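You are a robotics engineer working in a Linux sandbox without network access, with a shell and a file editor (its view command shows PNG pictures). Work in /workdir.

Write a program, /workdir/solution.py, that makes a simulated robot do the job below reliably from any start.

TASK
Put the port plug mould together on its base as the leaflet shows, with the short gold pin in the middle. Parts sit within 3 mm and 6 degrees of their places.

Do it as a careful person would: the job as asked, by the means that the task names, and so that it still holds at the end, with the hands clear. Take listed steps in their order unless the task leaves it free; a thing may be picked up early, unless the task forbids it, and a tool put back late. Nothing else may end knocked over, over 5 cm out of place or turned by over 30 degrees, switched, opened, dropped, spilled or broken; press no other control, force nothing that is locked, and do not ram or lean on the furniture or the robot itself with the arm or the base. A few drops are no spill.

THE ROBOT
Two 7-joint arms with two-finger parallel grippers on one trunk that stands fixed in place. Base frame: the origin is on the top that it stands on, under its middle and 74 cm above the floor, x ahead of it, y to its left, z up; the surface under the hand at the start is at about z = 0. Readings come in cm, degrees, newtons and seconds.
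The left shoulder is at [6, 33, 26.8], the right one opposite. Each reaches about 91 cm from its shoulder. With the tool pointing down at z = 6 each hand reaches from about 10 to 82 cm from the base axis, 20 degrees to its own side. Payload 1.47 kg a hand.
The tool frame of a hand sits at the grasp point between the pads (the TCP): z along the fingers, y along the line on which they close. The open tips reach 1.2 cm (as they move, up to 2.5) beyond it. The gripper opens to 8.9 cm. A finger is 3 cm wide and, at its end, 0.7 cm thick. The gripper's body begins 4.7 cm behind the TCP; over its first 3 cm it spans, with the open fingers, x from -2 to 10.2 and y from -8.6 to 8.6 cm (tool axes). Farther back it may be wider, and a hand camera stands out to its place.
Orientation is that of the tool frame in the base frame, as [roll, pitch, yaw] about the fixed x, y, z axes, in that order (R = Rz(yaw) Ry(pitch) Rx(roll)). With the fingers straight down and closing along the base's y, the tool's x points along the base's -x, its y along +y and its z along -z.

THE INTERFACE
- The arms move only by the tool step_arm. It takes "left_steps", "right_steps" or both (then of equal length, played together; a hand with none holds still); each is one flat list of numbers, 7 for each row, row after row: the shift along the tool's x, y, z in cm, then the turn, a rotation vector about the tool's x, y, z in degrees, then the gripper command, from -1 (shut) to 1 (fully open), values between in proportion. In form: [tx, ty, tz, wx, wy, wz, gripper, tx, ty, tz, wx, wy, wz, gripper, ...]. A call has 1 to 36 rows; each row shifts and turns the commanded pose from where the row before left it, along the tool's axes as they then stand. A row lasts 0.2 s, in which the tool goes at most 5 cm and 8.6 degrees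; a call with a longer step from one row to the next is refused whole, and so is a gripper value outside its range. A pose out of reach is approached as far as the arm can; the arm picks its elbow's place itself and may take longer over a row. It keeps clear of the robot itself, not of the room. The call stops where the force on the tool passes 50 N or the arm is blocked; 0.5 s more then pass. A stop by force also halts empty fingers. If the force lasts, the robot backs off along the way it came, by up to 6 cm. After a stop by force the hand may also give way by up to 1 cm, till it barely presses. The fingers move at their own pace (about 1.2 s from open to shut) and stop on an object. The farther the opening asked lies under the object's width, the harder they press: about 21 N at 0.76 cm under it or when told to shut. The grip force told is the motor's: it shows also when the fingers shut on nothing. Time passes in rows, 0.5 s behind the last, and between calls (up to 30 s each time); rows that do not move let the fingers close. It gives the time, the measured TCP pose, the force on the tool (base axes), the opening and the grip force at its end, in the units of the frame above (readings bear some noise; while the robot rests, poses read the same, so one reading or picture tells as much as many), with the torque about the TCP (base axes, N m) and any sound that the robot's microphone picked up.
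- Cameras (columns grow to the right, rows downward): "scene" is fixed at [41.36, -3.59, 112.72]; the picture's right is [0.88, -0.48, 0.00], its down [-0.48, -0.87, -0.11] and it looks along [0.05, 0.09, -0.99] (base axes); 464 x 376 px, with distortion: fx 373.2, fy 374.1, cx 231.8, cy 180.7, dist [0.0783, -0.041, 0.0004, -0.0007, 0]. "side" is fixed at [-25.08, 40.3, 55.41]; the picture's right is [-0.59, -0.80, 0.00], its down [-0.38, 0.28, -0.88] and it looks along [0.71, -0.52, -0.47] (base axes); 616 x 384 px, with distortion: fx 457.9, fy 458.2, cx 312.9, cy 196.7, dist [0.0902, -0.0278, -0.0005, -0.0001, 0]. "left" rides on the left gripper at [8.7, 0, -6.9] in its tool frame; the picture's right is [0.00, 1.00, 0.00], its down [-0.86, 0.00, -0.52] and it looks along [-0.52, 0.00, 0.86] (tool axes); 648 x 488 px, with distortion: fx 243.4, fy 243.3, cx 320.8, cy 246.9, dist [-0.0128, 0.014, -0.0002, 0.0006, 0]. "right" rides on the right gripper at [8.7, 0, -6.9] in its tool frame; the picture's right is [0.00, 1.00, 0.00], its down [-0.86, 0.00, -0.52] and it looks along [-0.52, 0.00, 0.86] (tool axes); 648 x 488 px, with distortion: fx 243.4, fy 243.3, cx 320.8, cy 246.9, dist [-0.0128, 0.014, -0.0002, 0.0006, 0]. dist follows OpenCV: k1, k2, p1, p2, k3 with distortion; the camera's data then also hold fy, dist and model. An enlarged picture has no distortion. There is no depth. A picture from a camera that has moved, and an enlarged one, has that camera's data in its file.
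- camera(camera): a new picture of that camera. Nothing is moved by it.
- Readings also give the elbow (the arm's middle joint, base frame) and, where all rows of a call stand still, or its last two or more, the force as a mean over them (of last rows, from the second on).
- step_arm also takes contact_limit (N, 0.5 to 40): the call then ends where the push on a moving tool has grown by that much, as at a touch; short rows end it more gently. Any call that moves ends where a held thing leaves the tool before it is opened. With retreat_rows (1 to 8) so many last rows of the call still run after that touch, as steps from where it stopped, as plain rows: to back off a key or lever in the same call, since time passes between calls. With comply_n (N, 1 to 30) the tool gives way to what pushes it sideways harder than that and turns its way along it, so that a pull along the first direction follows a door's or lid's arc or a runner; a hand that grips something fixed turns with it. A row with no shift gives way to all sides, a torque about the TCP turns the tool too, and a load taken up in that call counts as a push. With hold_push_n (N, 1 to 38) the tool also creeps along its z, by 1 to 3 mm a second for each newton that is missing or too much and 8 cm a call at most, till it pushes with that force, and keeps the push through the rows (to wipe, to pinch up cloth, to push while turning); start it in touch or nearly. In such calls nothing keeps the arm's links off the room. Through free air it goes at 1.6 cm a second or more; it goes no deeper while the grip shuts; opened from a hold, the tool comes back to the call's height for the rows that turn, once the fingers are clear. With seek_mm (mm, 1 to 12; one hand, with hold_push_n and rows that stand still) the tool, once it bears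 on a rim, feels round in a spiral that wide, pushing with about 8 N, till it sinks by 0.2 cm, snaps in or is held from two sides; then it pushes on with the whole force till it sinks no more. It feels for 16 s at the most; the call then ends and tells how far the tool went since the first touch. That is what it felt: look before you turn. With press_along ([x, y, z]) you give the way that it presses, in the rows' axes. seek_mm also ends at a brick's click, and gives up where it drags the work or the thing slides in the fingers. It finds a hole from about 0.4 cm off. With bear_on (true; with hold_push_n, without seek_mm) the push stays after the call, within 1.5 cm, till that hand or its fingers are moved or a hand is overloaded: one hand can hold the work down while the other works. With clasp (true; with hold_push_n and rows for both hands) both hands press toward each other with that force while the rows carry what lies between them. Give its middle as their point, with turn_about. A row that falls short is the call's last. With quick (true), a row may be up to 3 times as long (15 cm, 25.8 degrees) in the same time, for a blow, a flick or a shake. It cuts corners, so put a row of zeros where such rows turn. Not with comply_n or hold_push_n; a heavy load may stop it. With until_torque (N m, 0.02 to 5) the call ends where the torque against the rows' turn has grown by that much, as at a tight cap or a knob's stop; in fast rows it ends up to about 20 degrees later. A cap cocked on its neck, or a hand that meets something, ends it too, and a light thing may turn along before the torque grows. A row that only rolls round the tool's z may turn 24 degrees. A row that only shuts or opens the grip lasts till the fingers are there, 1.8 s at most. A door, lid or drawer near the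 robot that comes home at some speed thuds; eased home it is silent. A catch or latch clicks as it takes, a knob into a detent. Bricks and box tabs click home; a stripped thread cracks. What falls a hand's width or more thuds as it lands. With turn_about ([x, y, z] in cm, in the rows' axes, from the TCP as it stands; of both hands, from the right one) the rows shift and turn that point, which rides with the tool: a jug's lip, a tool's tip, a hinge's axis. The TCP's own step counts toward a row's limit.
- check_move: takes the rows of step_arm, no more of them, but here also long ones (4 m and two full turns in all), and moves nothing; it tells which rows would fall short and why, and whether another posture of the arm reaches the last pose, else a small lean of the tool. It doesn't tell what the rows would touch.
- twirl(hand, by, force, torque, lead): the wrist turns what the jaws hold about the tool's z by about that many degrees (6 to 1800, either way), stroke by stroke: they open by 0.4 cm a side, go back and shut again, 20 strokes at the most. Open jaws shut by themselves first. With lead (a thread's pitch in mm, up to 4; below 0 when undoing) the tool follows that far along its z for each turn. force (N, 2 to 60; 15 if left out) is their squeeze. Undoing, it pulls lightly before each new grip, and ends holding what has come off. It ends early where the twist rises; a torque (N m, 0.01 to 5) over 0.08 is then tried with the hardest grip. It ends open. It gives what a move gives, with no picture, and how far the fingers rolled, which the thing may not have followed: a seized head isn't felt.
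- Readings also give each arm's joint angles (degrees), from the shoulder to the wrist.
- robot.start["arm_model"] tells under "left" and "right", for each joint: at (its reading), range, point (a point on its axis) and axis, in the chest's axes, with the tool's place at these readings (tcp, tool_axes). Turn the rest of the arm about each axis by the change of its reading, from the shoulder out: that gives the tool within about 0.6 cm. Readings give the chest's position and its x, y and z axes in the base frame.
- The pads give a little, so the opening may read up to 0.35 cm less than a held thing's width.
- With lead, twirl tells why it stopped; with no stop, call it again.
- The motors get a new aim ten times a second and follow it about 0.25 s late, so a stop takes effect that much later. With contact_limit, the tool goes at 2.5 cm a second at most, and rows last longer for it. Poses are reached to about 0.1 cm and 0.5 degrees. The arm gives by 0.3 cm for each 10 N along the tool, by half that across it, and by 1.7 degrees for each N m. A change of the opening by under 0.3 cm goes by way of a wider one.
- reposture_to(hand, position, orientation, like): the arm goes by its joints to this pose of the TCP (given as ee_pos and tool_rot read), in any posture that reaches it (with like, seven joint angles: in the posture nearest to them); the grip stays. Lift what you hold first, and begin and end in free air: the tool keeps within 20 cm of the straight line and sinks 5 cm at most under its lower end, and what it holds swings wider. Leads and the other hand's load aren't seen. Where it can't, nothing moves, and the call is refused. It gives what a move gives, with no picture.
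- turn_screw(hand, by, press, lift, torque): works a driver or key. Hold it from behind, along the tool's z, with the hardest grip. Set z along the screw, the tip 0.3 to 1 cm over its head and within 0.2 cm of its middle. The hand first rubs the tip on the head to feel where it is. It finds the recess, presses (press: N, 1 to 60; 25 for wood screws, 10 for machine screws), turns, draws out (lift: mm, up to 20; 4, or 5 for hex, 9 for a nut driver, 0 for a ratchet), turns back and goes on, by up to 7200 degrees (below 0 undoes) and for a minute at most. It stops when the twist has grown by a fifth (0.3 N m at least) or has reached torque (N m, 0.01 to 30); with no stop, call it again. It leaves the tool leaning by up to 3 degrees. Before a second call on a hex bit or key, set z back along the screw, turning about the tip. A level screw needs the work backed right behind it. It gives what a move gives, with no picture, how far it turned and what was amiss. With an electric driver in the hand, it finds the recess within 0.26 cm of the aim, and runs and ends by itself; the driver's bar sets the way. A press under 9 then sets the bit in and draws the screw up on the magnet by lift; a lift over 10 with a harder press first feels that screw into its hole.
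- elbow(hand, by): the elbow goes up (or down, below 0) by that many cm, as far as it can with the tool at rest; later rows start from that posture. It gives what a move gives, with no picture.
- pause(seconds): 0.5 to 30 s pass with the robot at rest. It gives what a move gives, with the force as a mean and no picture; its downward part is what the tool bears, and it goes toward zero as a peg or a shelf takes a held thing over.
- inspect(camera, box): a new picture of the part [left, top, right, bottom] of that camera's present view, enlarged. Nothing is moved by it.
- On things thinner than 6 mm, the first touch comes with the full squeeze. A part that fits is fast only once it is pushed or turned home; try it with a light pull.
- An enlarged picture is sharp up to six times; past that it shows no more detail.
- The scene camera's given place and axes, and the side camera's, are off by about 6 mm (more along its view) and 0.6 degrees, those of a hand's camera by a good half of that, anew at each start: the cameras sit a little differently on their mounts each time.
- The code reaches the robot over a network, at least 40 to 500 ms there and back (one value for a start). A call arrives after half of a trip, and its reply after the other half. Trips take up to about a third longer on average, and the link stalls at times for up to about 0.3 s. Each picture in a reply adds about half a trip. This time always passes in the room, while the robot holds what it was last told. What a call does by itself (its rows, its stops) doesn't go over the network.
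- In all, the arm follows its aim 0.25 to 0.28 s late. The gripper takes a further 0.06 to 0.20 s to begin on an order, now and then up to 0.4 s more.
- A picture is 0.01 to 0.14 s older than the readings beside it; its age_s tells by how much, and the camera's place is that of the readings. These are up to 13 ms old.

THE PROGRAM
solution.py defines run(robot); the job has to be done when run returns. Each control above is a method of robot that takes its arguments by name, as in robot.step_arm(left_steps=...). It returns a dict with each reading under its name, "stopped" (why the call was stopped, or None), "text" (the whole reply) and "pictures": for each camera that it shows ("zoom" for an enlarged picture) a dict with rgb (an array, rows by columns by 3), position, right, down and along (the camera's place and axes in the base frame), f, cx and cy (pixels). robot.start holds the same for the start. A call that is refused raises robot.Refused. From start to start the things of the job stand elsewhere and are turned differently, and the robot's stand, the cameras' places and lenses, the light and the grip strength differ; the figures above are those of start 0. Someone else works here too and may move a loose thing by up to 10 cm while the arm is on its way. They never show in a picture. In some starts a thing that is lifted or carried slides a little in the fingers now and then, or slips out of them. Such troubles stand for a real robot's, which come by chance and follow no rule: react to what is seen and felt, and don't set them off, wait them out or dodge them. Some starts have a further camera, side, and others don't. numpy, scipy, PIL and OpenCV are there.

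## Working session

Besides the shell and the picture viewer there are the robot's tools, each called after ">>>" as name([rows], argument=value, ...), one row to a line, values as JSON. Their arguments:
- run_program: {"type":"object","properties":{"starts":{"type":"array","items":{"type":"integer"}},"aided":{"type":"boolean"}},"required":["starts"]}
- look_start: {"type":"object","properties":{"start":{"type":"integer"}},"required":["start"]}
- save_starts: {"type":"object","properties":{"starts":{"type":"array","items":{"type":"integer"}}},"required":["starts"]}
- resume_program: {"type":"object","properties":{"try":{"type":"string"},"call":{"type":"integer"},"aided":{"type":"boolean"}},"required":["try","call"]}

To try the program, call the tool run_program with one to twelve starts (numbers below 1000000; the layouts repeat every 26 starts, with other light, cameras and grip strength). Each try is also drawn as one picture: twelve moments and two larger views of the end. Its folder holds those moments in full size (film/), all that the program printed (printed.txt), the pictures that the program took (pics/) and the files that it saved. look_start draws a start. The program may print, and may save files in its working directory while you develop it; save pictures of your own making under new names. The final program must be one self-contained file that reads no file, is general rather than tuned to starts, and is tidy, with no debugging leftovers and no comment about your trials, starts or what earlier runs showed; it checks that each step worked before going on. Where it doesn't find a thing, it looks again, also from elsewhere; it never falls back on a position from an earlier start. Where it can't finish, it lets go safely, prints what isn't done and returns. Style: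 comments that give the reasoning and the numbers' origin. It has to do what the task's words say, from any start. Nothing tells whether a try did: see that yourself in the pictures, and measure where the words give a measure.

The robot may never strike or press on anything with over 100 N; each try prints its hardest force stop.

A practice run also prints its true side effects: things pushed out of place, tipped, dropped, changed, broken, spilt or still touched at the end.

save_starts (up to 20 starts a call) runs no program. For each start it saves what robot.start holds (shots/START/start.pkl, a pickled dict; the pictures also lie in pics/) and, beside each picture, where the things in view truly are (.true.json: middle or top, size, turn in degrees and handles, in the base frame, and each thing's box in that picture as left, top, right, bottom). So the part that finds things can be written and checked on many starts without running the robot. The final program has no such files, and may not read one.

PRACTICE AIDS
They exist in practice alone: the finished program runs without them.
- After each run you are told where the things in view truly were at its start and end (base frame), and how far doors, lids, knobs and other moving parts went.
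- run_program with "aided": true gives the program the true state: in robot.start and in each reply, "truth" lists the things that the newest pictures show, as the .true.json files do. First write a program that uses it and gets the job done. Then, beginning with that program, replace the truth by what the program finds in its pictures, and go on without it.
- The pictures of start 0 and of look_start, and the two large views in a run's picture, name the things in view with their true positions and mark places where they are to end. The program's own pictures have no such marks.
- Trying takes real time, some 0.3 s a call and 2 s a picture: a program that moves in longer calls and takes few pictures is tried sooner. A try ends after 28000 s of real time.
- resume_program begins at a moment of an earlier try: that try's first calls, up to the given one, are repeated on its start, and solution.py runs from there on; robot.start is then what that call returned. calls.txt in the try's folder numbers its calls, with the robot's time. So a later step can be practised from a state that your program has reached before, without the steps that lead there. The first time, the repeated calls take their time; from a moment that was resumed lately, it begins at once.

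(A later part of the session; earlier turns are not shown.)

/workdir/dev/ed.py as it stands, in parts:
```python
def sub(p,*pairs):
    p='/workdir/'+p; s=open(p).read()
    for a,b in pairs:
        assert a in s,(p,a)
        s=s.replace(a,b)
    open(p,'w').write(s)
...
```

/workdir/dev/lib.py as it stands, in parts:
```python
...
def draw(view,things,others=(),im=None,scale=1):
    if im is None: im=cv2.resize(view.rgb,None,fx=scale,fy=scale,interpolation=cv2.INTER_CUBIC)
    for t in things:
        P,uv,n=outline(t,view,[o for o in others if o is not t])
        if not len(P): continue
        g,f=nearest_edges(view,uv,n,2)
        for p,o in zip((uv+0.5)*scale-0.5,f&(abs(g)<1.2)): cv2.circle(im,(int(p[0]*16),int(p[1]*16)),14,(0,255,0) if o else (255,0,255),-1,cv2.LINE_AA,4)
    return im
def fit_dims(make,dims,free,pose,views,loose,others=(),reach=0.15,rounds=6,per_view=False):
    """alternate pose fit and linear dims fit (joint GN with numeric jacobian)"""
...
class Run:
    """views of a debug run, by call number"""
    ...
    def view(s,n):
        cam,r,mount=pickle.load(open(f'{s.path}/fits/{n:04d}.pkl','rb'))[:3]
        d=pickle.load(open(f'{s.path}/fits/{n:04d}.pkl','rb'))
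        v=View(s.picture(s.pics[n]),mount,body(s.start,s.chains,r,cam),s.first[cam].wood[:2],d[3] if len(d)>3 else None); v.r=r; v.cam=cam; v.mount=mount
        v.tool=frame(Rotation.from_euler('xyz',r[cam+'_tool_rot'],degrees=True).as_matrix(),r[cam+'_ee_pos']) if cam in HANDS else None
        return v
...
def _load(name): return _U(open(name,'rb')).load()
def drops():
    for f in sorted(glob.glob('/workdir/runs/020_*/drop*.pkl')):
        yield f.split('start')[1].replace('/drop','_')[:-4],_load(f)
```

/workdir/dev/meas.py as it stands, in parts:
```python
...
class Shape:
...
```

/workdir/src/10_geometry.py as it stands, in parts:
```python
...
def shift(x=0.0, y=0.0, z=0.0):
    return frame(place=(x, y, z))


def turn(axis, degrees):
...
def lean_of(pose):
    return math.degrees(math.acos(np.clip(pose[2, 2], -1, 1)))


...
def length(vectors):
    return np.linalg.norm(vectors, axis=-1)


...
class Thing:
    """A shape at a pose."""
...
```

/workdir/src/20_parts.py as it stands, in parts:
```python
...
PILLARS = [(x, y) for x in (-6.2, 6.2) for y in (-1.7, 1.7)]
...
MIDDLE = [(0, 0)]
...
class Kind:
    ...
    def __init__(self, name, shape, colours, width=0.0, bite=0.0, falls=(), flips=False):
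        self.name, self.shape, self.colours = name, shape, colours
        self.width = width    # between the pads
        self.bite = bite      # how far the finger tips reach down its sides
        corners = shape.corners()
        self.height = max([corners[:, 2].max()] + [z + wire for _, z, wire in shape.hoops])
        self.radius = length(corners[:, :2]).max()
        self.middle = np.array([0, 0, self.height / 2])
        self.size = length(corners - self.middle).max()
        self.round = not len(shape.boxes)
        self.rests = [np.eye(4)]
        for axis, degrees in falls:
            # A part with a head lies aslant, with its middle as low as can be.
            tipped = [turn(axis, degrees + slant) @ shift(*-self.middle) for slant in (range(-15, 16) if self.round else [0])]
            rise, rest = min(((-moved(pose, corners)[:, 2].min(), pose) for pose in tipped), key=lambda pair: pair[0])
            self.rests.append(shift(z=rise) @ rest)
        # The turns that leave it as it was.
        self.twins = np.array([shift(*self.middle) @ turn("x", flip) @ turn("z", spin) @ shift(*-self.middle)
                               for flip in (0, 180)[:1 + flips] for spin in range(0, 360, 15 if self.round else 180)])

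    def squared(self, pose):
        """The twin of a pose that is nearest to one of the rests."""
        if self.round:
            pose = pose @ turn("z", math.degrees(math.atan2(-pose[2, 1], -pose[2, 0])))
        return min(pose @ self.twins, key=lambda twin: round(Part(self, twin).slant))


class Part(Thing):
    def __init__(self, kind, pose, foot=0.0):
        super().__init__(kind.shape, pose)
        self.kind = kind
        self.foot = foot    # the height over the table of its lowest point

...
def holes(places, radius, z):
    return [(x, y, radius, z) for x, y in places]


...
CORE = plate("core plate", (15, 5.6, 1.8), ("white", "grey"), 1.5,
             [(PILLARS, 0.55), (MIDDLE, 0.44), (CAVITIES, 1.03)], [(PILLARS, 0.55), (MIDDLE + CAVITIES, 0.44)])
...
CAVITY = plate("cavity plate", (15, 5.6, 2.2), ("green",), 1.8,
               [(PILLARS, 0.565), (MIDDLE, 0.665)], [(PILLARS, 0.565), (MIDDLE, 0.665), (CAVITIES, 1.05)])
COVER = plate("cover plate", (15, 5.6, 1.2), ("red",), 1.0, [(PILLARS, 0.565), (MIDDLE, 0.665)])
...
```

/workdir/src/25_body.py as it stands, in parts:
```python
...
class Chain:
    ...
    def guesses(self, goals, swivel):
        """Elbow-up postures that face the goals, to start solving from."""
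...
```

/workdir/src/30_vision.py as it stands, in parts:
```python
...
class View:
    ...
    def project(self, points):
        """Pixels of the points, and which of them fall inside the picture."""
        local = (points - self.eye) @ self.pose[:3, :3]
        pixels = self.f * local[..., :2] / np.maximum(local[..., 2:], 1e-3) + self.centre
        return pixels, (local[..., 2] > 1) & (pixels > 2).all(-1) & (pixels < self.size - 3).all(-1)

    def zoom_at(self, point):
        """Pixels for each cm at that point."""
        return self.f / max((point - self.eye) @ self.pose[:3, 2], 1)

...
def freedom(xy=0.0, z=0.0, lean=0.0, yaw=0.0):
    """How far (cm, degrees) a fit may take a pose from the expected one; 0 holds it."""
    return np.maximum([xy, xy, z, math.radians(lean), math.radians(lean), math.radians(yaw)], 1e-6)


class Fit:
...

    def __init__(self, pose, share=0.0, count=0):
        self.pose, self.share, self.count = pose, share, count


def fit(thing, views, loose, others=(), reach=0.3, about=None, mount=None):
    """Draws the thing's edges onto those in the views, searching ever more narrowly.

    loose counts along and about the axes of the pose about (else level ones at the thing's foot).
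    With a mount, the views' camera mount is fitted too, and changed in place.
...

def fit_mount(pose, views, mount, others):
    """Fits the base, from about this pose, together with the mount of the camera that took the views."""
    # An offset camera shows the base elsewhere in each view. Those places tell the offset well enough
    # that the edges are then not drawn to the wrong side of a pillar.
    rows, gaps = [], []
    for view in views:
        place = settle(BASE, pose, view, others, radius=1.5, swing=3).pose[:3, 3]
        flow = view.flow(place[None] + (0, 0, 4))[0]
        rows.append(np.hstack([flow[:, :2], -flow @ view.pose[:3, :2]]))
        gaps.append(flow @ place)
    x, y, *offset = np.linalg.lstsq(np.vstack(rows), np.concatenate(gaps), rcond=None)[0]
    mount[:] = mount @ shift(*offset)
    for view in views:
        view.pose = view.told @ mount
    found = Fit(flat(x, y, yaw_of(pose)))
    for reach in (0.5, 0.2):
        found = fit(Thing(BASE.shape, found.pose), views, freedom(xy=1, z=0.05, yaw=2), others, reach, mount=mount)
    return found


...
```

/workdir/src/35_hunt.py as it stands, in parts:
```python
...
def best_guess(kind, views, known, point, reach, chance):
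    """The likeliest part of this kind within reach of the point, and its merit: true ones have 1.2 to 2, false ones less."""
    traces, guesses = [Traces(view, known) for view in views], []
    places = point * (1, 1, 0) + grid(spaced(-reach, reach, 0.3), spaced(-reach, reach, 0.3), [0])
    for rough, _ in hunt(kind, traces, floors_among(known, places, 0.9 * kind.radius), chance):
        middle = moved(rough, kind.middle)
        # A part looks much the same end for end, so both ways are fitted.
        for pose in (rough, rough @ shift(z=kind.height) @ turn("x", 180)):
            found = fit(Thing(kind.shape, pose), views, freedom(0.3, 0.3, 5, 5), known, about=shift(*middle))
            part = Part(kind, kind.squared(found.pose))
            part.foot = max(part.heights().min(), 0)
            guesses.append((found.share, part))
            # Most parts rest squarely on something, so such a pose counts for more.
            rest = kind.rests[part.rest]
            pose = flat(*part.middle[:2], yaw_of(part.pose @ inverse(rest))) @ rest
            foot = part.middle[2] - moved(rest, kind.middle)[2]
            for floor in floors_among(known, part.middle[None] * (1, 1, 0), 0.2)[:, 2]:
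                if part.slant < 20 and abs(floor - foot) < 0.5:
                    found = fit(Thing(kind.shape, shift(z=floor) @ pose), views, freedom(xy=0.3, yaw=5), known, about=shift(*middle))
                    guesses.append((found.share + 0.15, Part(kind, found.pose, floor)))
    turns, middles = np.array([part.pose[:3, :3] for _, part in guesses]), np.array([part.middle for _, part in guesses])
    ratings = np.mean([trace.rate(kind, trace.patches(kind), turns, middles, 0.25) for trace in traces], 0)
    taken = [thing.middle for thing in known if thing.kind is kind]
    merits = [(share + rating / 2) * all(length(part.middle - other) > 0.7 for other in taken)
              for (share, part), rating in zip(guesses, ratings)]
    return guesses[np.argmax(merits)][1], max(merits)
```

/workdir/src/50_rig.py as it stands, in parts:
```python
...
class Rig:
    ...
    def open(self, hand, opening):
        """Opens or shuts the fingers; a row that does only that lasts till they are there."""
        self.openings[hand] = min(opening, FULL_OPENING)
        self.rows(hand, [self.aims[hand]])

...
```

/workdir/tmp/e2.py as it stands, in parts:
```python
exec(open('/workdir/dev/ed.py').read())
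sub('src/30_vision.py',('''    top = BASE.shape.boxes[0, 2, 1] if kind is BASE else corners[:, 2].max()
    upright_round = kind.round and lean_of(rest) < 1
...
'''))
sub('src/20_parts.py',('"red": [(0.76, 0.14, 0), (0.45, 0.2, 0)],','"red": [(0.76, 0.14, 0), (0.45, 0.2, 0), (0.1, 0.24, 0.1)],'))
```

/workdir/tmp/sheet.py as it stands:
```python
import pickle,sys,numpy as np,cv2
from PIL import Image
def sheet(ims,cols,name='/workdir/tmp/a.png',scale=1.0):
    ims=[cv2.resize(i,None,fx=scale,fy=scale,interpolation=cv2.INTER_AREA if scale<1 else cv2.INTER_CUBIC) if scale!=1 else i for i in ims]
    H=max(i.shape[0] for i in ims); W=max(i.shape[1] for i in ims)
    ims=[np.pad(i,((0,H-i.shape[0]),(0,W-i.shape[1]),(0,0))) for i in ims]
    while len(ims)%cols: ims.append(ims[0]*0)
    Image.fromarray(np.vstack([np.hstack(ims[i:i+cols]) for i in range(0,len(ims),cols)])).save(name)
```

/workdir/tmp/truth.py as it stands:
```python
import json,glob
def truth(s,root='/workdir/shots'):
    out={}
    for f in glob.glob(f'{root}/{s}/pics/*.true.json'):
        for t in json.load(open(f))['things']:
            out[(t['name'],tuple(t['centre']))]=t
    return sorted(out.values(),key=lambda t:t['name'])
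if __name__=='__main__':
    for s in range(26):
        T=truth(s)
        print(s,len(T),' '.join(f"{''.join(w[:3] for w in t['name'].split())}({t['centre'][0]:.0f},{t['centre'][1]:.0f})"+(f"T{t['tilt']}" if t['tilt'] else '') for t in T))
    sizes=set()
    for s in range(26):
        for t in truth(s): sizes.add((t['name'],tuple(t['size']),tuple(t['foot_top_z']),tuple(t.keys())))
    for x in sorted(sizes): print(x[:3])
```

```bash
cd /workdir; cat dev/lib.py dev/fake.py dev/build.py dev/ed.py; for f in tmp/t53.py tmp/t55.py tmp/t25.py tmp/ev.sh; do echo "## $f"; cat $f; done; ls runs | tail -20
```

```text
import glob,sys,pickle,time,os
sys.path.insert(0,'/workdir/tmp')
from PIL import Image
for _f in sorted(glob.glob('/workdir/src/[1-8]*.py')): exec(compile(open(_f).read(),_f,'exec'))
from truth import truth
from sheet import sheet
np.set_printoptions(precision=3,suppress=True,linewidth=170)
def draw(view,things,others=(),im=None,scale=1):
    if im is None: im=cv2.resize(view.rgb,None,fx=scale,fy=scale,interpolation=cv2.INTER_CUBIC)
    for t in things:
        P,uv,n=outline(t,view,[o for o in others if o is not t])
        if not len(P): continue
        g,f=nearest_edges(view,uv,n,2)
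        for p,o in zip((uv+0.5)*scale-0.5,f&(abs(g)<1.2)): cv2.circle(im,(int(p[0]*16),int(p[1]*16)),14,(0,255,0) if o else (255,0,255),-1,cv2.LINE_AA,4)
    return im
def fit_dims(make,dims,free,pose,views,loose,others=(),reach=0.15,rounds=6,per_view=False):
    """alternate pose fit and linear dims fit (joint GN with numeric jacobian)"""
    dims=dict(dims); poses=[pose.copy() for v in views]
    for it in range(rounds):
        R=[];G=[];W=[]; nv=len(views); nd=len(free)
        for k,v in enumerate(views):
            pose=poses[k]; sh=make(**dims); eye=moved(inverse(pose),v.eye); L,_=sh.edges(eye); A=moved(pose,L)
            P,uv,n=outline(Thing(sh,pose),v,others)
            idx=np.array([np.argmin(length(A-p)) for p in P])
            w=max(2,reach*v.zoom_at(pose[:3,3])*0.6**it); g,f=nearest_edges(v,uv,n,w)
            pull=np.einsum('ni,nij->nj',n,v.flow(P)); row=np.zeros((len(P),nd+6*nv))
            for j,name in enumerate(free):
                for e in (1e-4,-1e-4):
                    d=dict(dims); d[name]+=e; L2=make(**d).edges(eye)[0]
                    if len(L2)==len(L): break
                row[:,j]=(pull*((moved(pose,L2)-A)[idx]/e)).sum(1)
            kk=k if per_view else 0
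            row[:,nd+6*kk:nd+6*kk+6]=np.hstack([pull,cross(P-pose[:3,3],pull)])
            R.append(row[f]);G.append(g[f]);W.append(np.full(f.sum(),max(.5,w/4)))
        R=np.vstack(R);G=np.concatenate(G);W=np.concatenate(W); st=np.r_[np.full(nd,1/0.3**2),np.tile(1/loose**2,nv)]; x=np.zeros(len(st))
        for _ in range(8):
            w=R.T/(W**2+(G-R@x)**2); x=np.linalg.solve(w@R+np.diag(st),w@G)
        for j,name in enumerate(free): dims[name]+=x[j]
        for k in range(nv):
            kk=k if per_view else 0; poses[k]=nudged(poses[k],x[nd+6*kk:nd+6*kk+6],poses[k][:3,3])
    print(make.__name__,{k:round(float(dims[k]),3) for k in free},'mad',np.median(abs(G-R@x)).round(2),'at',poses[0][:3,3],round(yaw_of(poses[0]),2))
    return dims,poses
def body(d,chains,r=None,own=None):
    r=r or d; out=[Thing(MAST)]
    for h in HANDS:
        q=np.array([r[h+'_joint angles']]); T=frame(Rotation.from_euler('xyz',r[h+'_tool_rot'],degrees=True).as_matrix(),r[h+'_ee_pos'])
        out.append(Thing(Shape(balls=np.c_[chains[h].balls(q)[0],chains[h].radii])))
        out.append(Thing((fingers_and_nose if h==own else gripper)(r[h+'_gripper_width']),T))
    return out
def start_views(s):
    d=pickle.load(open(f'/workdir/shots/{s}/start.pkl','rb')); C={h:Chain(d,h) for h in HANDS}
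    return d,C,{c:View(p,np.eye(4),body(d,C,own=c)) for c,p in d['pictures'].items()}
PAL=np.array([(170,130,90),(30,30,30),(128,128,128),(240,240,240),(0,80,255),(0,160,0),(255,0,0),(255,255,0),(255,110,0)],np.uint8)
NAMES={'cavity plate':CAVITY,'core insert':INSERT,'core plate':CORE,'cover plate':COVER,'ejector pin':STEEL_PIN,'ejector plate':EJECTOR,'locating ring':RING,'retainer plate':RETAINER,'return spring':SPRING,'spacer block':SPACER,'sprue bush':BUSH,'sprue puller':GOLD_PIN}
def true_parts(T):
    return [Part(NAMES[t['name']],flat(*t['centre'][:2],t['yaw'],t['foot_top_z'][0])) for t in T if t['name'] in NAMES]
import json
class Run:
    """views of a debug run, by call number"""
        s.path=path=glob.glob(f'/workdir/runs/{path}*')[0]; n=int(path.split('start')[1])
        s.start=pickle.load(open(f'/workdir/shots/{n%26}/start.pkl','rb')); s.chains={h:Chain(s.start,h) for h in HANDS}
        pics=[f for f in sorted(glob.glob(path+'/pics/*.png'),key=lambda f:int(os.path.basename(f).split('_')[0])) if not os.path.basename(f).startswith('000_')]
        pk=sorted(glob.glob(path+'/fits/*.pkl')); s.pics={int(os.path.basename(p)[:4]):f for p,f in zip(pk,pics)}
        s.first={c:View(s.picture(f'{path}/pics/000_{c}.png'),np.eye(4),[]) for c in ('left','right','scene')}
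    def picture(s,f):
        d=json.load(open(f[:-3]+'json')); d['rgb']=np.array(Image.open(f).convert('RGB')); return d
    def view(s,n):
        cam,r,mount=pickle.load(open(f'{s.path}/fits/{n:04d}.pkl','rb'))[:3]
        d=pickle.load(open(f'{s.path}/fits/{n:04d}.pkl','rb'))
        v=View(s.picture(s.pics[n]),mount,body(s.start,s.chains,r,cam),s.first[cam].wood[:2],d[3] if len(d)>3 else None); v.r=r; v.cam=cam; v.mount=mount
        v.tool=frame(Rotation.from_euler('xyz',r[cam+'_tool_rot'],degrees=True).as_matrix(),r[cam+'_ee_pos']) if cam in HANDS else None
        return v
class _U(pickle.Unpickler):
    def persistent_load(s,k): return eval(k,globals())
def _load(name): return _U(open(name,'rb')).load()
def drops():
    for f in sorted(glob.glob('/workdir/runs/020_*/drop*.pkl')):
        yield f.split('start')[1].replace('/drop','_')[:-4],_load(f)
exec(open('/workdir/dev/lib.py').read())
B=pickle.load(open('/workdir/tmp/bases.pkl','rb')); Lf=pickle.load(open('/workdir/tmp/leaf.pkl','rb'))
class FakeRobot:
    def __init__(s,n): s.start=pickle.load(open(f'/workdir/shots/{n}/start.pkl','rb'))
def fake(n,cls=None):
    s=(cls or Planner)(FakeRobot(n))
    s.base.pose=B[n] if (inverse(B[n])@Lf[n])[1,3]>0 else B[n]@turn('z',180)
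    lp=flat(*Lf[n][:2,3],yaw_of(Lf[n])); s.room=[Thing(LEAFLET,lp@LEAFLET_STANCE),Thing(LEAFLET_FOOT,lp),Thing(MAST)]
    s.loose=true_parts(truth(n)); pins=[p for p in s.loose if p.kind in PINS]; P=np.array([p.pose[:2,3] for p in pins])
    for p in pins: p.foot=2.6
    g=[p for p in pins if p.kind is GOLD_PIN][0]; o=[p for p in pins if p is not g]
    d=o[0].pose[:2,3]-g.pose[:2,3]; d/=length(d); V=s.rig.first.values()
    cands=[Part(RACK,flat(*(P.mean(0)+k*d),math.degrees(math.atan2(d[1],d[0])))) for k in (-2.25,-.75,.75,2.25)]
    cands=[c for c in cands if all(min(length(moved(c.pose,(x,0,0))[:2]-p) for x,_ in RACK_HOLES)<0.5 for p in P)]
    rack=max(cands,key=lambda c:sum(np.nansum(v.coloured(moved(c.pose,grid([-8,-7,7,8],[-1.5,1.5],[4])),('white','grey'))-.5) for v in V))
    s.loose.append(rack)
    for h in HANDS: put(s,h,PARKED)
    return s
def put(s,h,q):
    T=s.rig.chains[h].tools(q[None])[0]; s.rig.now=dict(s.rig.now); s.rig.now[h+'_joint angles']=q; s.rig.now[h+'_ee_pos']=T[:3,3]; s.rig.now[h+'_tool_rot']=Rotation.from_matrix(T[:3,:3]).as_euler('xyz',degrees=True)
def tilt_of(v): return round(180-lean_of(v.hold.tool(v.pose)))
import glob,sys
src=''.join(open(f).read() for f in sorted(glob.glob('/workdir/src/[0-9]*.py')))
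for t in sys.argv[1:]: src+='\n\n'+open(f'/workdir/dev/{t}.py').read()
compile(src,'s','exec'); open('/workdir/solution.py','w').write(src); print(len(src.splitlines()),'lines')
def sub(p,*pairs):
    p='/workdir/'+p; s=open(p).read()
    for a,b in pairs:
        assert a in s,(p,a)
        s=s.replace(a,b)
    open(p,'w').write(s)
def between(p,a,b,new):
    p='/workdir/'+p; s=open(p).read(); i=s.index(a); j=s.index(b,i) if b else len(s)
    open(p,'w').write(s[:i]+new+s[j:])
## tmp/t53.py
exec(open('/workdir/dev/lib.py').read())
for k,d in drops():
    if sys.argv[1:] and k not in sys.argv[1:]: continue
    t0=time.process_time(); kind=d['kind']; T=d['truth']; rng=np.random.default_rng(0)
    p,m=best_guess(kind,d['views'],d['things'],d['point'],11,rng)
    e=min(length(p.middle-t['centre']) for t in d['all']+[T] if t['name']==T['name'])
    s=f"{k} {kind.name:14s} n{len(d['views'])} tilt{T['tilt']:4d} t{time.process_time()-t0:.1f} m{m:.2f} e{e:.2f} ({length(p.middle-T['centre']):.1f}) l{lean_of(p.pose):.0f} rest{p.rest} sl{p.slant:.0f} foot{p.foot:.2f}"
    # false alarms: the part is known, and other kinds are looked for
    others=[o for o in (STEEL_PIN,SPACER,BUSH,RING,EJECTOR,CORE,SPRING,INSERT,GOLD_PIN)]
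    o=others[int(k[3:])%9]; q,m=best_guess(o,d['views'],d['things']+[p],d['point'],11,rng)
    e=min([length(q.middle-t['centre']) for t in d['all'] if NAMES.get(t['name']) is o],default=99)
    print(s,f'   | {o.name} m{m:.2f} e{e:.1f}',flush=True)
## tmp/t55.py
exec(open('/workdir/dev/fake.py').read())
def log(*a): pass
def scenario(seed):
    rng=np.random.default_rng(seed); n=int(rng.integers(26)); s=fake(n); k=int(rng.choice([1,2,3,5,6,7,8,10,11,14]))
    for step in STEPS[:k]:
        s.forget([p for p in s.loose if p.kind is step.kind][0]); s.placed.append(Part(step.kind,s.table@shift(step.x,0,step.foot),step.foot))
    kind=STEPS[k].kind; p=[p for p in s.loose if p.kind is kind][0]; s.forget(p)
    for _ in range(500):
        t=rng.uniform(0.1,1.3); c=p.middle+(s.table[:3,3]-p.middle)*min(t,1); c=c*(1,1,0)+np.append(rng.normal(size=2)*4,0)
        rest=int(rng.integers(1,len(kind.rests))) if rng.random()<0.85 else 0
        fl=floors_among(s.things(),c[None],0.01)[:,2]; z=rng.choice(fl[fl<11.1] if k<13 else fl)
        q=Part(kind,flat(*c[:2],rng.uniform(0,360),z)@kind.rests[rest],z); sk=moved(q.pose,kind.shape.skin())
        if min(t.distance(sk).min() for t in s.things()+s.room)>-0.02 and length(c[:2])>9: break
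    s.loose.append(q); s.hand='right'
    return s,n,k,q
def play(s,k):
    txt=''; step=STEPS[k]
    for other in [p for p in s.loose if p.kind is step.kind][:-1]: s.forget(other); s.room=s.room+[Thing(other.shape,other.pose)]; s.placed_=0
    for i in range(8):
        t1=time.process_time()
        try: m=s.choose(step)
        except Setback: return txt+f' NONE {time.process_time()-t1:.0f}s'
        part,up=m.part,m.up; h=up.hand; what='drag' if m.way is not None else 'put' if m.down else 'seat'
        txt+=f' <{what} {"" if part.kind is step.kind else part.kind.name} {h[0]} t{tilt_of(up)} w{up.hold.width:.1f}'+(f' r{Part(part.kind,m.down.pose).rest} t{tilt_of(m.down)}' if m.down else '')+f' {time.process_time()-t1:.0f}s>'
        s.hand=h
        if what=='seat': return txt
        s.forget(part); s.loose.append(Part(part.kind,Part(part.kind,m.down.pose).resting()))
    return txt+' LOOP'
if __name__=='__main__':
  for seed in range(int(sys.argv[1]),int(sys.argv[2])):
    s,n,k,q=scenario(seed); l=moved(inverse(s.table),q.middle)
    print(seed,f'L{n} k{k} {q.kind.name} r{q.rest} ({l[0]:.1f},{l[1]:.1f}) z{q.foot:.1f}',play(s,k),flush=True)
## tmp/t25.py
exec(open('/workdir/dev/fake.py').read())
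def log(*a): pass
def play(s,steps=STEPS):
    txt=''
    for step in steps:
        if not [p for p in s.loose if p.kind is step.kind]: txt+=f' [no {step.kind.name}]'
        else:
          for k in range(6):
            t1=time.time()
            try: m=s.choose(step)
            except Setback: part=[p for p in s.loose if p.kind is step.kind][0]; s.forget(part); txt+=f' <{step.kind.name}({part.pose[0,3]:.0f},{part.pose[1,3]:.0f},{wrapped(yaw_of(part.pose),180):.0f}) NONE>'; break
            part,up=m.part,m.up; h=up.hand; what='drag' if m.way is not None else 'put' if m.down else 'seat'
            if what!='seat' or tilt_of(up)>15: txt+=f' <{what} {part.kind.name}({part.pose[0,3]:.0f},{part.pose[1,3]:.0f}) {h[0]} t{tilt_of(up)} {time.time()-t1:.0f}s>'
            if s.hand and h!=s.hand:
                if s.space(s.hand).route(s.rig.posture(s.hand),PARKED,gripper(8.8),s.chance) is None: txt+=' NOPARK'
                put(s,s.hand,PARKED)
            s.hand=h; t1=time.time()
            r1=s.space(h).route(s.rig.posture(h),up.posture,gripper(up.opening),s.chance); put(s,h,up.posture); r2=[]
            if what=='drag': part.pose=shift(*m.way)@part.pose
            else:
                s.forget(part); down=m.down or s.seat_visit(h,step,up.hold)
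                r2=s.space(h).route(up.posture,down.posture,up.hold.laden(gripper(up.hold.width)),s.chance); put(s,h,down.posture)
                if m.down: s.loose.append(Part(part.kind,down.pose))
            if r1 is None or r2 is None: txt+=f' NOROUTE {step.kind.name} {r1 is None} {r2 is None}'
            elif len(r1)+len(r2)>5 or time.time()-t1>3: txt+=f' route {step.kind.name} {len(r1)} {len(r2)} {time.time()-t1:.0f}s'
            if what=='seat': break
        s.placed.append(Part(step.kind,s.table@shift(step.x,0,step.foot),step.foot))
    return txt
if __name__=='__main__':
  for n in map(int,sys.argv[1:]):
    t=time.time(); print(n,play(fake(n)),round(time.time()-t),flush=True)
## tmp/ev.sh
#!/bin/bash
# events of a run
grep -E "${3:-=== MOVE|SETBACK|gripped|SLID|lowered|seated|REFUSED|reply|NOTE|EXAMINE|ODD}" /workdir/runs/$1*/log.txt | cut -c1-${2:-190}
015_start50
016_start10
020_start31
020_start40
020_start68
020_start75
021_start101
021_start104
021_start109
021_start88
021_start92
021_start97
022_start1002
022_start1004
022_start1007
022_start1008
022_start1009
022_start1011
022_start1013
022_start1024
```

```bash
cd /workdir; cp -r src src_bak6; export OMP_NUM_THREADS=1; cat > tmp/t58.py <<'E'
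exec(open('/workdir/dev/lib.py').read())
for k,d in drops():
    if not d['kind'].round and d['kind'].radius>4: print(k,d['kind'].name,d['truth']['tilt'],d['truth']['centre'],len(d['views']))
E
python3 tmp/t58.py; grep -h "NOTE TRUTH" runs/022*/log.txt | grep plate | cut -c1-200; cat tmp/raw.py tmp/show.py
```

```text
31_08 cover plate 0 [49.2, 13.2, 0.6] 3
31_10 core plate 11 [62.1, -13.3, 1.4] 3
31_11 ejector plate 90 [68.6, 1.2, 2.8] 2
31_12 cavity plate 0 [70.0, 24.8, 1.1] 2
40_08 cover plate 0 [45.0, -10.5, 0.6] 3
40_09 cavity plate 0 [30.0, -12.1, 1.1] 3
68_06 retainer plate 0 [58.2, 46.5, 0.5] 3
68_08 cavity plate 168 [40.4, 24.9, 2.4] 3
68_09 ejector plate 22 [62.0, 22.3, 1.6] 3
68_10 core plate 0 [54.8, 15.8, 0.9] 3
75_07 cover plate 14 [44.2, -6.0, 1.8] 3
75_08 cavity plate 0 [48.3, 16.1, 1.1] 3
75_11 core plate 15 [54.8, -10.3, 1.6] 2
75_12 ejector plate 180 [15.4, 12.2, 0.6] 3
[142 t192 c40] NOTE TRUTH ejector plate [27.9, 23.0, 1.6] tilt 16 yaw -151.0 [0.0, 3.2]
[194 t284 c52] NOTE TRUTH ejector plate [55.0, -8.2, 1.7] tilt 168 yaw -15.0 [0.0, 3.4]
[239 t359 c67] NOTE TRUTH ejector plate [55.0, -8.2, 1.7] tilt 168 yaw -15.0 [0.0, 3.4]
[284 t432 c82] NOTE TRUTH ejector plate [55.0, -8.2, 1.7] tilt 168 yaw -15.0 [0.0, 3.4]
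[328 t507 c96] NOTE TRUTH ejector plate [55.0, -8.2, 1.7] tilt 168 yaw -15.0 [0.0, 3.4]
[373 t580 c110] NOTE TRUTH ejector plate [55.0, -8.2, 1.7] tilt 168 yaw -15.0 [0.0, 3.4]
[418 t655 c125] NOTE TRUTH ejector plate [55.0, -8.2, 1.7] tilt 168 yaw -15.0 [0.0, 3.4]
[463 t726 c141] NOTE TRUTH ejector plate [55.0, -8.2, 1.7] tilt 168 yaw -15.0 [0.0, 3.4]
[508 t800 c156] NOTE TRUTH ejector plate [55.0, -8.2, 1.7] tilt 168 yaw -15.0 [0.0, 3.4]
[161 t236 c46] NOTE TRUTH ejector plate [58.0, 35.3, 1.9] tilt 15 yaw 22.0 [0.0, 3.8]
[323 t492 c61] NOTE TRUTH retainer plate [75.5, 41.1, 0.5] tilt 0 yaw -133.0 [0.0, 1.0]
[739 t1181 c113] NOTE TRUTH cavity plate [51.2, 20.9, 1.1] tilt 0 yaw 54.0 [0.0, 2.2]
[144 t141 c36] NOTE TRUTH ejector plate [17.8, -3.1, 0.6] tilt 0 yaw 20.0 [0.0, 1.2]
[108 t125 c25] NOTE TRUTH ejector plate [61.1, 5.4, 0.6] tilt 0 yaw 113.0 [0.0, 1.2]
[338 t444 c56] NOTE TRUTH retainer plate [69.7, 9.4, 0.5] tilt 0 yaw -99.0 [0.0, 1.0]
[1281 t1793 c273] NOTE TRUTH cavity plate [46.9, 9.4, 1.1] tilt 0 yaw 166.0 [0.0, 2.2]
[1395 t1956 c297] NOTE TRUTH cover plate [41.3, -6.7, 1.4] tilt 18 yaw 180.0 [0.0, 2.9]
[141 t194 c29] NOTE TRUTH ejector plate [55.8, 14.5, 0.6] tilt 0 yaw 0.0 [0.0, 1.2]
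[490 t713 c83] NOTE TRUTH retainer plate [50.4, 6.1, 2.1] tilt 156 yaw -165.0 [0.0, 4.3]
[789 t1169 c134] NOTE TRUTH core plate [50.3, -9.7, 2.1] tilt 180 yaw 174.0 [1.2, 3.0]
import sys,glob,os,numpy as np
sys.path.insert(0,'/workdir/tmp')
from sheet import sheet
from PIL import Image
ims=[]
for a in sys.argv[1:]:
    if ':' in a:
        run=glob.glob(f'/workdir/runs/*{a.split(":")[0]}*')[-1]; a=a.split(':')[1]
        pics=[f for f in sorted(glob.glob(run+'/pics/*.png'),key=lambda f:int(os.path.basename(f).split('_')[0])) if not os.path.basename(f).startswith('000_')]
        pk=[int(os.path.basename(p)[:4]) for p in sorted(glob.glob(run+'/fits/*.pkl'))]
    ims.append(np.array(Image.open(pics[int(np.argmin(np.abs(np.array(pk)-int(a))))]).convert('RGB')))
c=1 if len(ims)==1 else 2 if len(ims)<5 else 3 if len(ims)<10 else 4
sheet(ims,c,scale={1:1.3,2:0.9,3:0.7,4:0.55}[c])
import sys,glob,numpy as np
sys.path.insert(0,'/workdir/tmp')
from sheet import sheet
from PIL import Image
run=glob.glob(f'/workdir/runs/{sys.argv[1]}*')[0]; ims=[]
for n in sys.argv[2:]:
    fs=sorted(glob.glob(f'{run}/fits/{int(n):04d}_*.jpg'))
    if fs: ims.append(np.array(Image.open(fs[-1])))
    else:
        import os
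        pics=[f for f in sorted(glob.glob(run+'/pics/*.png'),key=lambda f:int(os.path.basename(f).split('_')[0])) if not os.path.basename(f).startswith('000_')]
        pk=[int(os.path.basename(p)[:4]) for p in sorted(glob.glob(run+'/fits/*.pkl'))]
        ims.append(np.array(Image.open(pics[pk.index(int(n))]).convert('RGB')))
c=1 if len(ims)==1 else 2 if len(ims)<5 else 3 if len(ims)<10 else 4
sheet(ims,c,scale={1:1.3,2:0.9,3:0.7,4:0.55}[c])
```

```bash
cd /workdir; export OMP_NUM_THREADS=1; cat > tmp/t58.py <<'E'
exec(open('/workdir/dev/lib.py').read())
ims=[]
for k,d in drops():
    if k in ('68_08','75_12'):
        c=np.array(d['truth']['centre'])
        for v in d['views']:
            px,_=v.project(c[None]); z=v.zoom_at(c); r=int(9*z); x,y=px[0].astype(int)
            im=cv2.copyMakeBorder(v.rgb,r,r,r,r,cv2.BORDER_CONSTANT)[y:y+2*r,x:x+2*r]
            ims.append(cv2.resize(im,(450,450),interpolation=cv2.INTER_CUBIC))
sheet(ims,3,scale=1)
E
python3 tmp/t58.py
```

```text
(no output)
```

View /workdir/tmp/a.png

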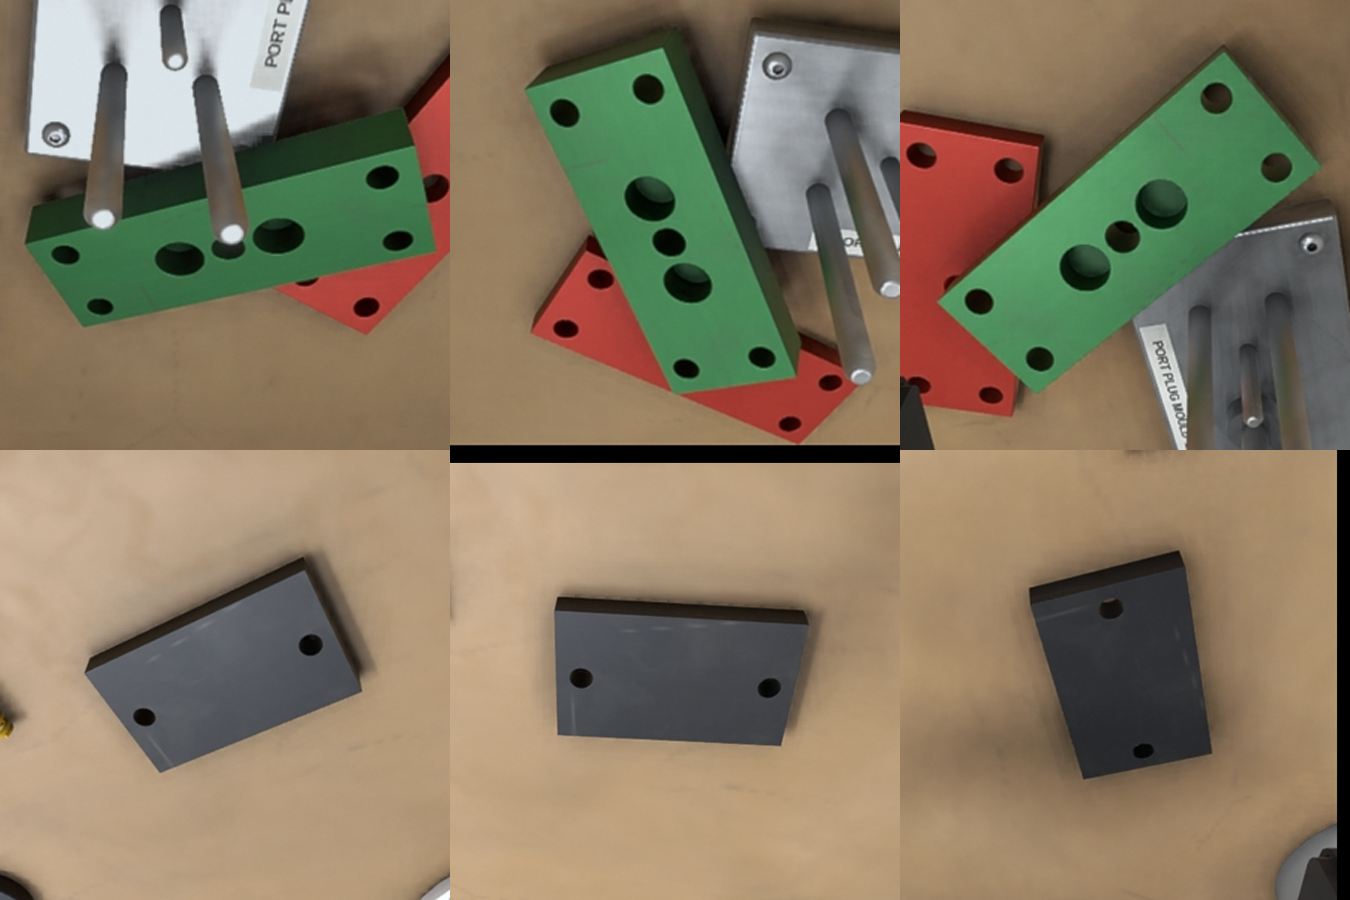

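```bash
cd /workdir; export OMP_NUM_THREADS=1; cat > tmp/e.py <<'E'
exec(open('/workdir/dev/ed.py').read())
sub('src/30_vision.py',
('''    def __init__(self, pose, share=0.0, count=0):
        self.pose, self.share, self.count = pose, share, count
''','''    def __init__(self, pose, share=0.0, count=0):
        self.pose, self.share, self.count = pose, share, count

    @property
    def evidence(self):
        """How many more of the edge points bear it out than don't."""
        return (2 * self.share - 1) * self.count
'''),
('''def fit_mount(pose''','''def way_up(part, views, others):
    """The part as it is, or upside down in the same place if the views say so. A plate's two faces differ in their bores."""
    if not part.kind.round and not part.kind.flips:
        poses = part.pose, part.pose @ shift(z=part.kind.height) @ turn("x", 180)
        kept, flipped = (fit(Thing(part.shape, pose), views, freedom(xy=0.05, yaw=0.5), others, 0.15) for pose in poses)
        log('WAY UP', part.kind.name, part.rest, round(kept.evidence), round(flipped.evidence), kept.count, flipped.count)
        # A bore's rim has 32 points.
        if flipped.evidence > kept.evidence + 12:
            return Part(part.kind, part.kind.squared(poses[1]), part.foot)
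    return part


def fit_mount(pose'''))
sub('src/20_parts.py',
('''        self.width = width    # between the pads
''','''        self.flips = flips
        self.width = width    # between the pads
'''))
sub('src/35_hunt.py',
('''    return guesses[np.argmax(merits)][1], max(merits)''','''    return way_up(guesses[np.argmax(merits)][1], views, known), max(merits)'''))
E
python3 tmp/e.py
cat > tmp/t58.py <<'E'
exec(open('/workdir/dev/lib.py').read())
def log(*a): print('   ',*a)
for k,d in drops():
    kind=d['kind']
    if not kind.round and not kind.flips:
        p,m=best_guess(kind,d['views'],d['things'],d['point'],11,np.random.default_rng(0))
        print(k,kind.name,d['truth']['tilt'],f'lean {lean_of(p.pose):.0f} m{m:.2f} e{length(p.middle-d["truth"]["centre"]):.2f}')
        for v in d['views']: way_up(p,[v],d['things'])
E
python3 tmp/t58.py
```

```text
    WAY UP core plate 0 718 552 728 718
31_10 core plate 11 lean 11 m1.97 e0.08
    WAY UP core plate 0 238 163 244 225
    WAY UP core plate 0 242 203 244 255
    WAY UP core plate 0 240 188 240 238
    WAY UP ejector plate 2 304 120 334 334
31_11 ejector plate 90 lean 90 m1.71 e0.07
    WAY UP ejector plate 2 112 16 126 222
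    WAY UP ejector plate 2 184 104 208 112
    WAY UP cavity plate 0 387 259 393 521
31_12 cavity plate 0 lean 0 m2.09 e0.07
    WAY UP cavity plate 0 193 129 199 263
    WAY UP cavity plate 0 194 130 194 258
    WAY UP cavity plate 0 584 392 592 784
40_09 cavity plate 0 lean 0 m2.09 e0.04
    WAY UP cavity plate 0 192 128 194 258
    WAY UP cavity plate 0 195 131 199 263
    WAY UP cavity plate 0 199 135 199 263
    WAY UP cavity plate 0 542 588 578 876
68_08 cavity plate 168 lean 168 m1.88 e0.07
    WAY UP cavity plate 3 188 171 274 185
    WAY UP cavity plate 3 204 189 306 199
    WAY UP cavity plate 3 180 182 296 194
    WAY UP ejector plate 0 587 361 629 415
68_09 ejector plate 22 lean 22 m1.88 e0.07
    WAY UP ejector plate 0 209 138 211 152
    WAY UP ejector plate 0 193 118 211 152
    WAY UP ejector plate 0 195 99 207 111
    WAY UP core plate 0 664 454 728 632
68_10 core plate 0 lean 0 m1.99 e0.06
    WAY UP core plate 0 236 164 244 212
    WAY UP core plate 0 228 154 240 208
    WAY UP core plate 0 242 158 244 212
    WAY UP cavity plate 0 592 402 594 786
75_08 cavity plate 0 lean 0 m2.12 e0.01
    WAY UP cavity plate 0 196 132 196 260
    WAY UP cavity plate 0 199 137 199 263
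    WAY UP cavity plate 0 199 135 199 263
    WAY UP core plate 0 472 396 488 510
75_11 core plate 15 lean 15 m1.94 e0.07
    WAY UP core plate 0 242 211 244 255
    WAY UP core plate 0 230 187 244 255
    WAY UP ejector plate 3 327 39 339 627
75_12 ejector plate 180 lean 180 m2.09 e0.04
    WAY UP ejector plate 3 107 11 115 211
    WAY UP ejector plate 3 112 16 112 208
    WAY UP ejector plate 3 110 14 112 208
```

```bash
cd /workdir; export OMP_NUM_THREADS=1; cat > tmp/t59.py <<'E'
exec(open('/workdir/dev/lib.py').read())
def log(*a): print('   ',*a)
d=dict(drops())['68_08']
p,m=best_guess(CAVITY,d['views'],d['things'],d['point'],11,np.random.default_rng(0))
def cav(r,x,m): return Shape([(-7.5,7.5,-2.8,2.8,0,2.2)],rims=holes(PILLARS,0.565,0)+holes(MIDDLE,m,0)+holes([(-x,0),(x,0)],r,0))
for r in (0.8,0.9,1.05): fit_dims(cav,dict(r=r,x=2,m=0.66),['r','x','m'],p.pose,d['views'],freedom(.2,.2,2,2),d['things'])
ims=[]
c=p.middle
for v in d['views']:
    px,_=v.project(c[None]); z=v.zoom_at(c); r=int(5*z)*3; x,y=(px[0]*3).astype(int)
    im=cv2.copyMakeBorder(draw(v,[p],d['things'],scale=3),r,r,r,r,cv2.BORDER_CONSTANT)[y:y+2*r,x:x+2*r]
    ims.append(cv2.resize(im,(450,450),interpolation=cv2.INTER_CUBIC))
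sheet(ims,3,scale=1)
E
python3 tmp/t59.py
```

```text
    WAY UP cavity plate 0 542 588 578 876
cav {'r': 0.971, 'x': 2.001, 'm': 0.646} mad 0.19 at [40.601 25.083  3.535] 163.66
cav {'r': 0.971, 'x': 2.001, 'm': 0.646} mad 0.19 at [40.601 25.083  3.536] 163.66
cav {'r': 0.971, 'x': 2.001, 'm': 0.646} mad 0.19 at [40.601 25.083  3.536] 163.66
```

View /workdir/tmp/a.png

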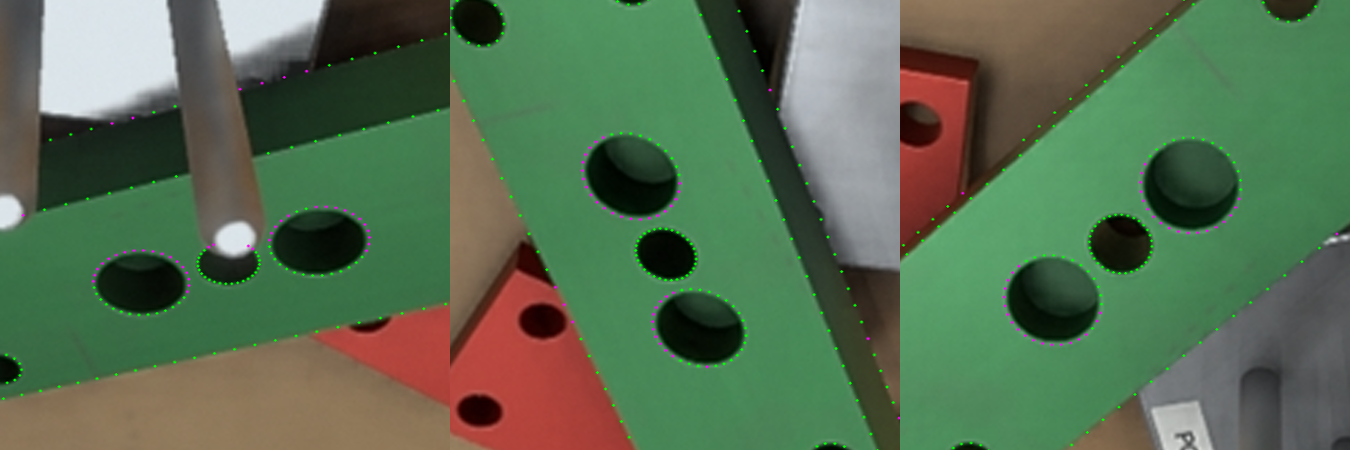

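```bash
cd /workdir; export OMP_NUM_THREADS=1; sed -i 's/(CAVITIES, 1.05)/(CAVITIES, 0.97)/' src/20_parts.py; grep -nE "EXAMINE|NOTE|=== MOVE" runs/022_start1013/log.txt | sed -n '/NOTE DROP core/,+12p' | cut -c1-200; ls runs/022_start1013/state*; ls runs/022_start1013/fits/07[5-9]*.pkl
```

```text
987:[741 t1105 c118] NOTE DROP core plate u0.79 (53.98,-1.24,17.18 yaw-6.1 lean0.4)
1004:[754 t1122 c119] NOTE SURVEY core plate {'core plate': array([49.53,  0.43, 16.88])}
1036:[776 t1147 c128] EXAMINE wide core plate (50.32,-9.75,1.20 yaw-5.7 lean0.1) 1.79 4
1046:[789 t1169 c134] EXAMINE close core plate (50.30,-9.74,1.21 yaw174.3 lean0.1) 1.82 4 foot 1.2013323582988005
1047:[789 t1169 c134] NOTE FOUND [('(50.30,-9.74,1.21 yaw174.3 lean0.1)', array([50.3 , -9.74,  2.11]), 0, 0, np.float64(1.2))]
1048:[789 t1169 c134] NOTE TRUTH core plate [50.3, -9.7, 2.1] tilt 180 yaw 174.0 [1.2, 3.0]
1049:[789 t1169 c134] === MOVE core plate right (50.30,-9.74,1.21 yaw174.3 lean0.1) rest 0 tool (50.29,-9.74,3.70 yaw-5.7 lean0.1) seat
1102:[825 t1227 c138] === MOVE core insert right (53.36,12.66,-0.00 yaw-0.0 lean0.0) rest 0 tool (53.36,12.66,3.63 yaw-0.0 lean0.0) seat
1232:[899 t1327 c144] NOTE DROP core insert u0.94 (33.46,6.98,18.02 yaw37.4 lean11.2)
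1239:[904 t1335 c144] NOTE SURVEY core insert {'core insert': array([32.27,  7.07, 17.96])}
1243:[908 t1338 c145] NOTE FOUND [('(65.80,1.33,0.00 yaw0.0 lean0.0)', array([65.8 ,  1.33,  1.  ]), 0, 0, 0.0), ('(28.07,3.20,0.00 yaw-0.0 lean0.0)', array([28.07,  3.2 ,  1.  ]), 0, 0, 0.0)]
1244:[908 t1338 c145] NOTE TRUTH core insert [65.8, 1.3, 1.0] tilt 0 yaw 76.0 [0.0, 2.0]
1245:[908 t1338 c145] NOTE TRUTH core insert [28.0, 3.2, 1.0] tilt 0 yaw -102.0 [0.0, 2.0]
runs/022_start1013/state0141.pkl
runs/022_start1013/state0288.pkl
runs/022_start1013/state0490.pkl
runs/022_start1013/state0538.pkl
runs/022_start1013/state0789.pkl
runs/022_start1013/state0908.pkl
runs/022_start1013/state0929.pkl
runs/022_start1013/fits/0751.pkl
runs/022_start1013/fits/0754.pkl
runs/022_start1013/fits/0757.pkl
runs/022_start1013/fits/0758.pkl
runs/022_start1013/fits/0759.pkl
runs/022_start1013/fits/0760.pkl
runs/022_start1013/fits/0761.pkl
runs/022_start1013/fits/0762.pkl
runs/022_start1013/fits/0763.pkl
runs/022_start1013/fits/0764.pkl
runs/022_start1013/fits/0767.pkl
runs/022_start1013/fits/0770.pkl
runs/022_start1013/fits/0773.pkl
runs/022_start1013/fits/0776.pkl
runs/022_start1013/fits/0780.pkl
runs/022_start1013/fits/0783.pkl
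runs/022_start1013/fits/0786.pkl
runs/022_start1013/fits/0789.pkl
runs/022_start1013/fits/0794.pkl
runs/022_start1013/fits/0795.pkl
runs/022_start1013/fits/0798.pkl
```

```bash
cd /workdir; export OMP_NUM_THREADS=1; cat > tmp/t59.py <<'E'
exec(open('/workdir/dev/lib.py').read())
def log(*a): print('   ',*a)
R=Run('022_start1013'); st=_load(R.path+'/state0789.pkl'); V=[R.view(n) for n in (780,783,786,789)]
known=[Part(t.kind,t.pose,t.foot) for t in [st['base']]+st['placed']+st['loose'] if t.kind is not CORE]
p,m=best_guess(CORE,V,known,np.array([50.3,-9.7,2]),2,np.random.default_rng(0)); print(p.rest,m)
for v in V+[R.view(n) for n in (757,795,798)]: way_up(p,[v],known)
def cor(r,x,m): return Shape([(-7.5,7.5,-2.8,2.8,0,1.8)],rims=holes(PILLARS,0.55,0)+holes(MIDDLE,m,0)+holes([(-x,0),(x,0)],r,0))
fit_dims(cor,dict(r=0.44,x=2,m=0.44),['r','x','m'],p.pose,V,freedom(.2,.2,2,2),known)
ims=[]
c=p.middle
for v in V[:3]:
    px,_=v.project(c[None]); z=v.zoom_at(c); r=int(8*z)*2; x,y=(px[0]*2).astype(int)
    im=cv2.copyMakeBorder(draw(v,[p],known,scale=2),r,r,r,r,cv2.BORDER_CONSTANT)[y:y+2*r,x:x+2*r]
    ims.append(cv2.resize(im,(450,450),interpolation=cv2.INTER_CUBIC))
sheet(ims,3,scale=1)
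E
python3 tmp/t59.py
```

```text
    WAY UP core plate 3 866 415 912 925
3 1.908979955957508
    WAY UP core plate 3 240 106 256 244
    WAY UP core plate 3 220 112 222 240
    WAY UP core plate 3 238 112 238 240
    WAY UP core plate 3 168 83 196 201
    WAY UP core plate 3 184 102 256 244
    WAY UP core plate 3 166 106 218 238
    WAY UP core plate 3 170 92 222 240
cor {'r': 0.476, 'x': 1.997, 'm': 0.475} mad 0.13 at [50.296 -9.742  3.003] -5.72
```

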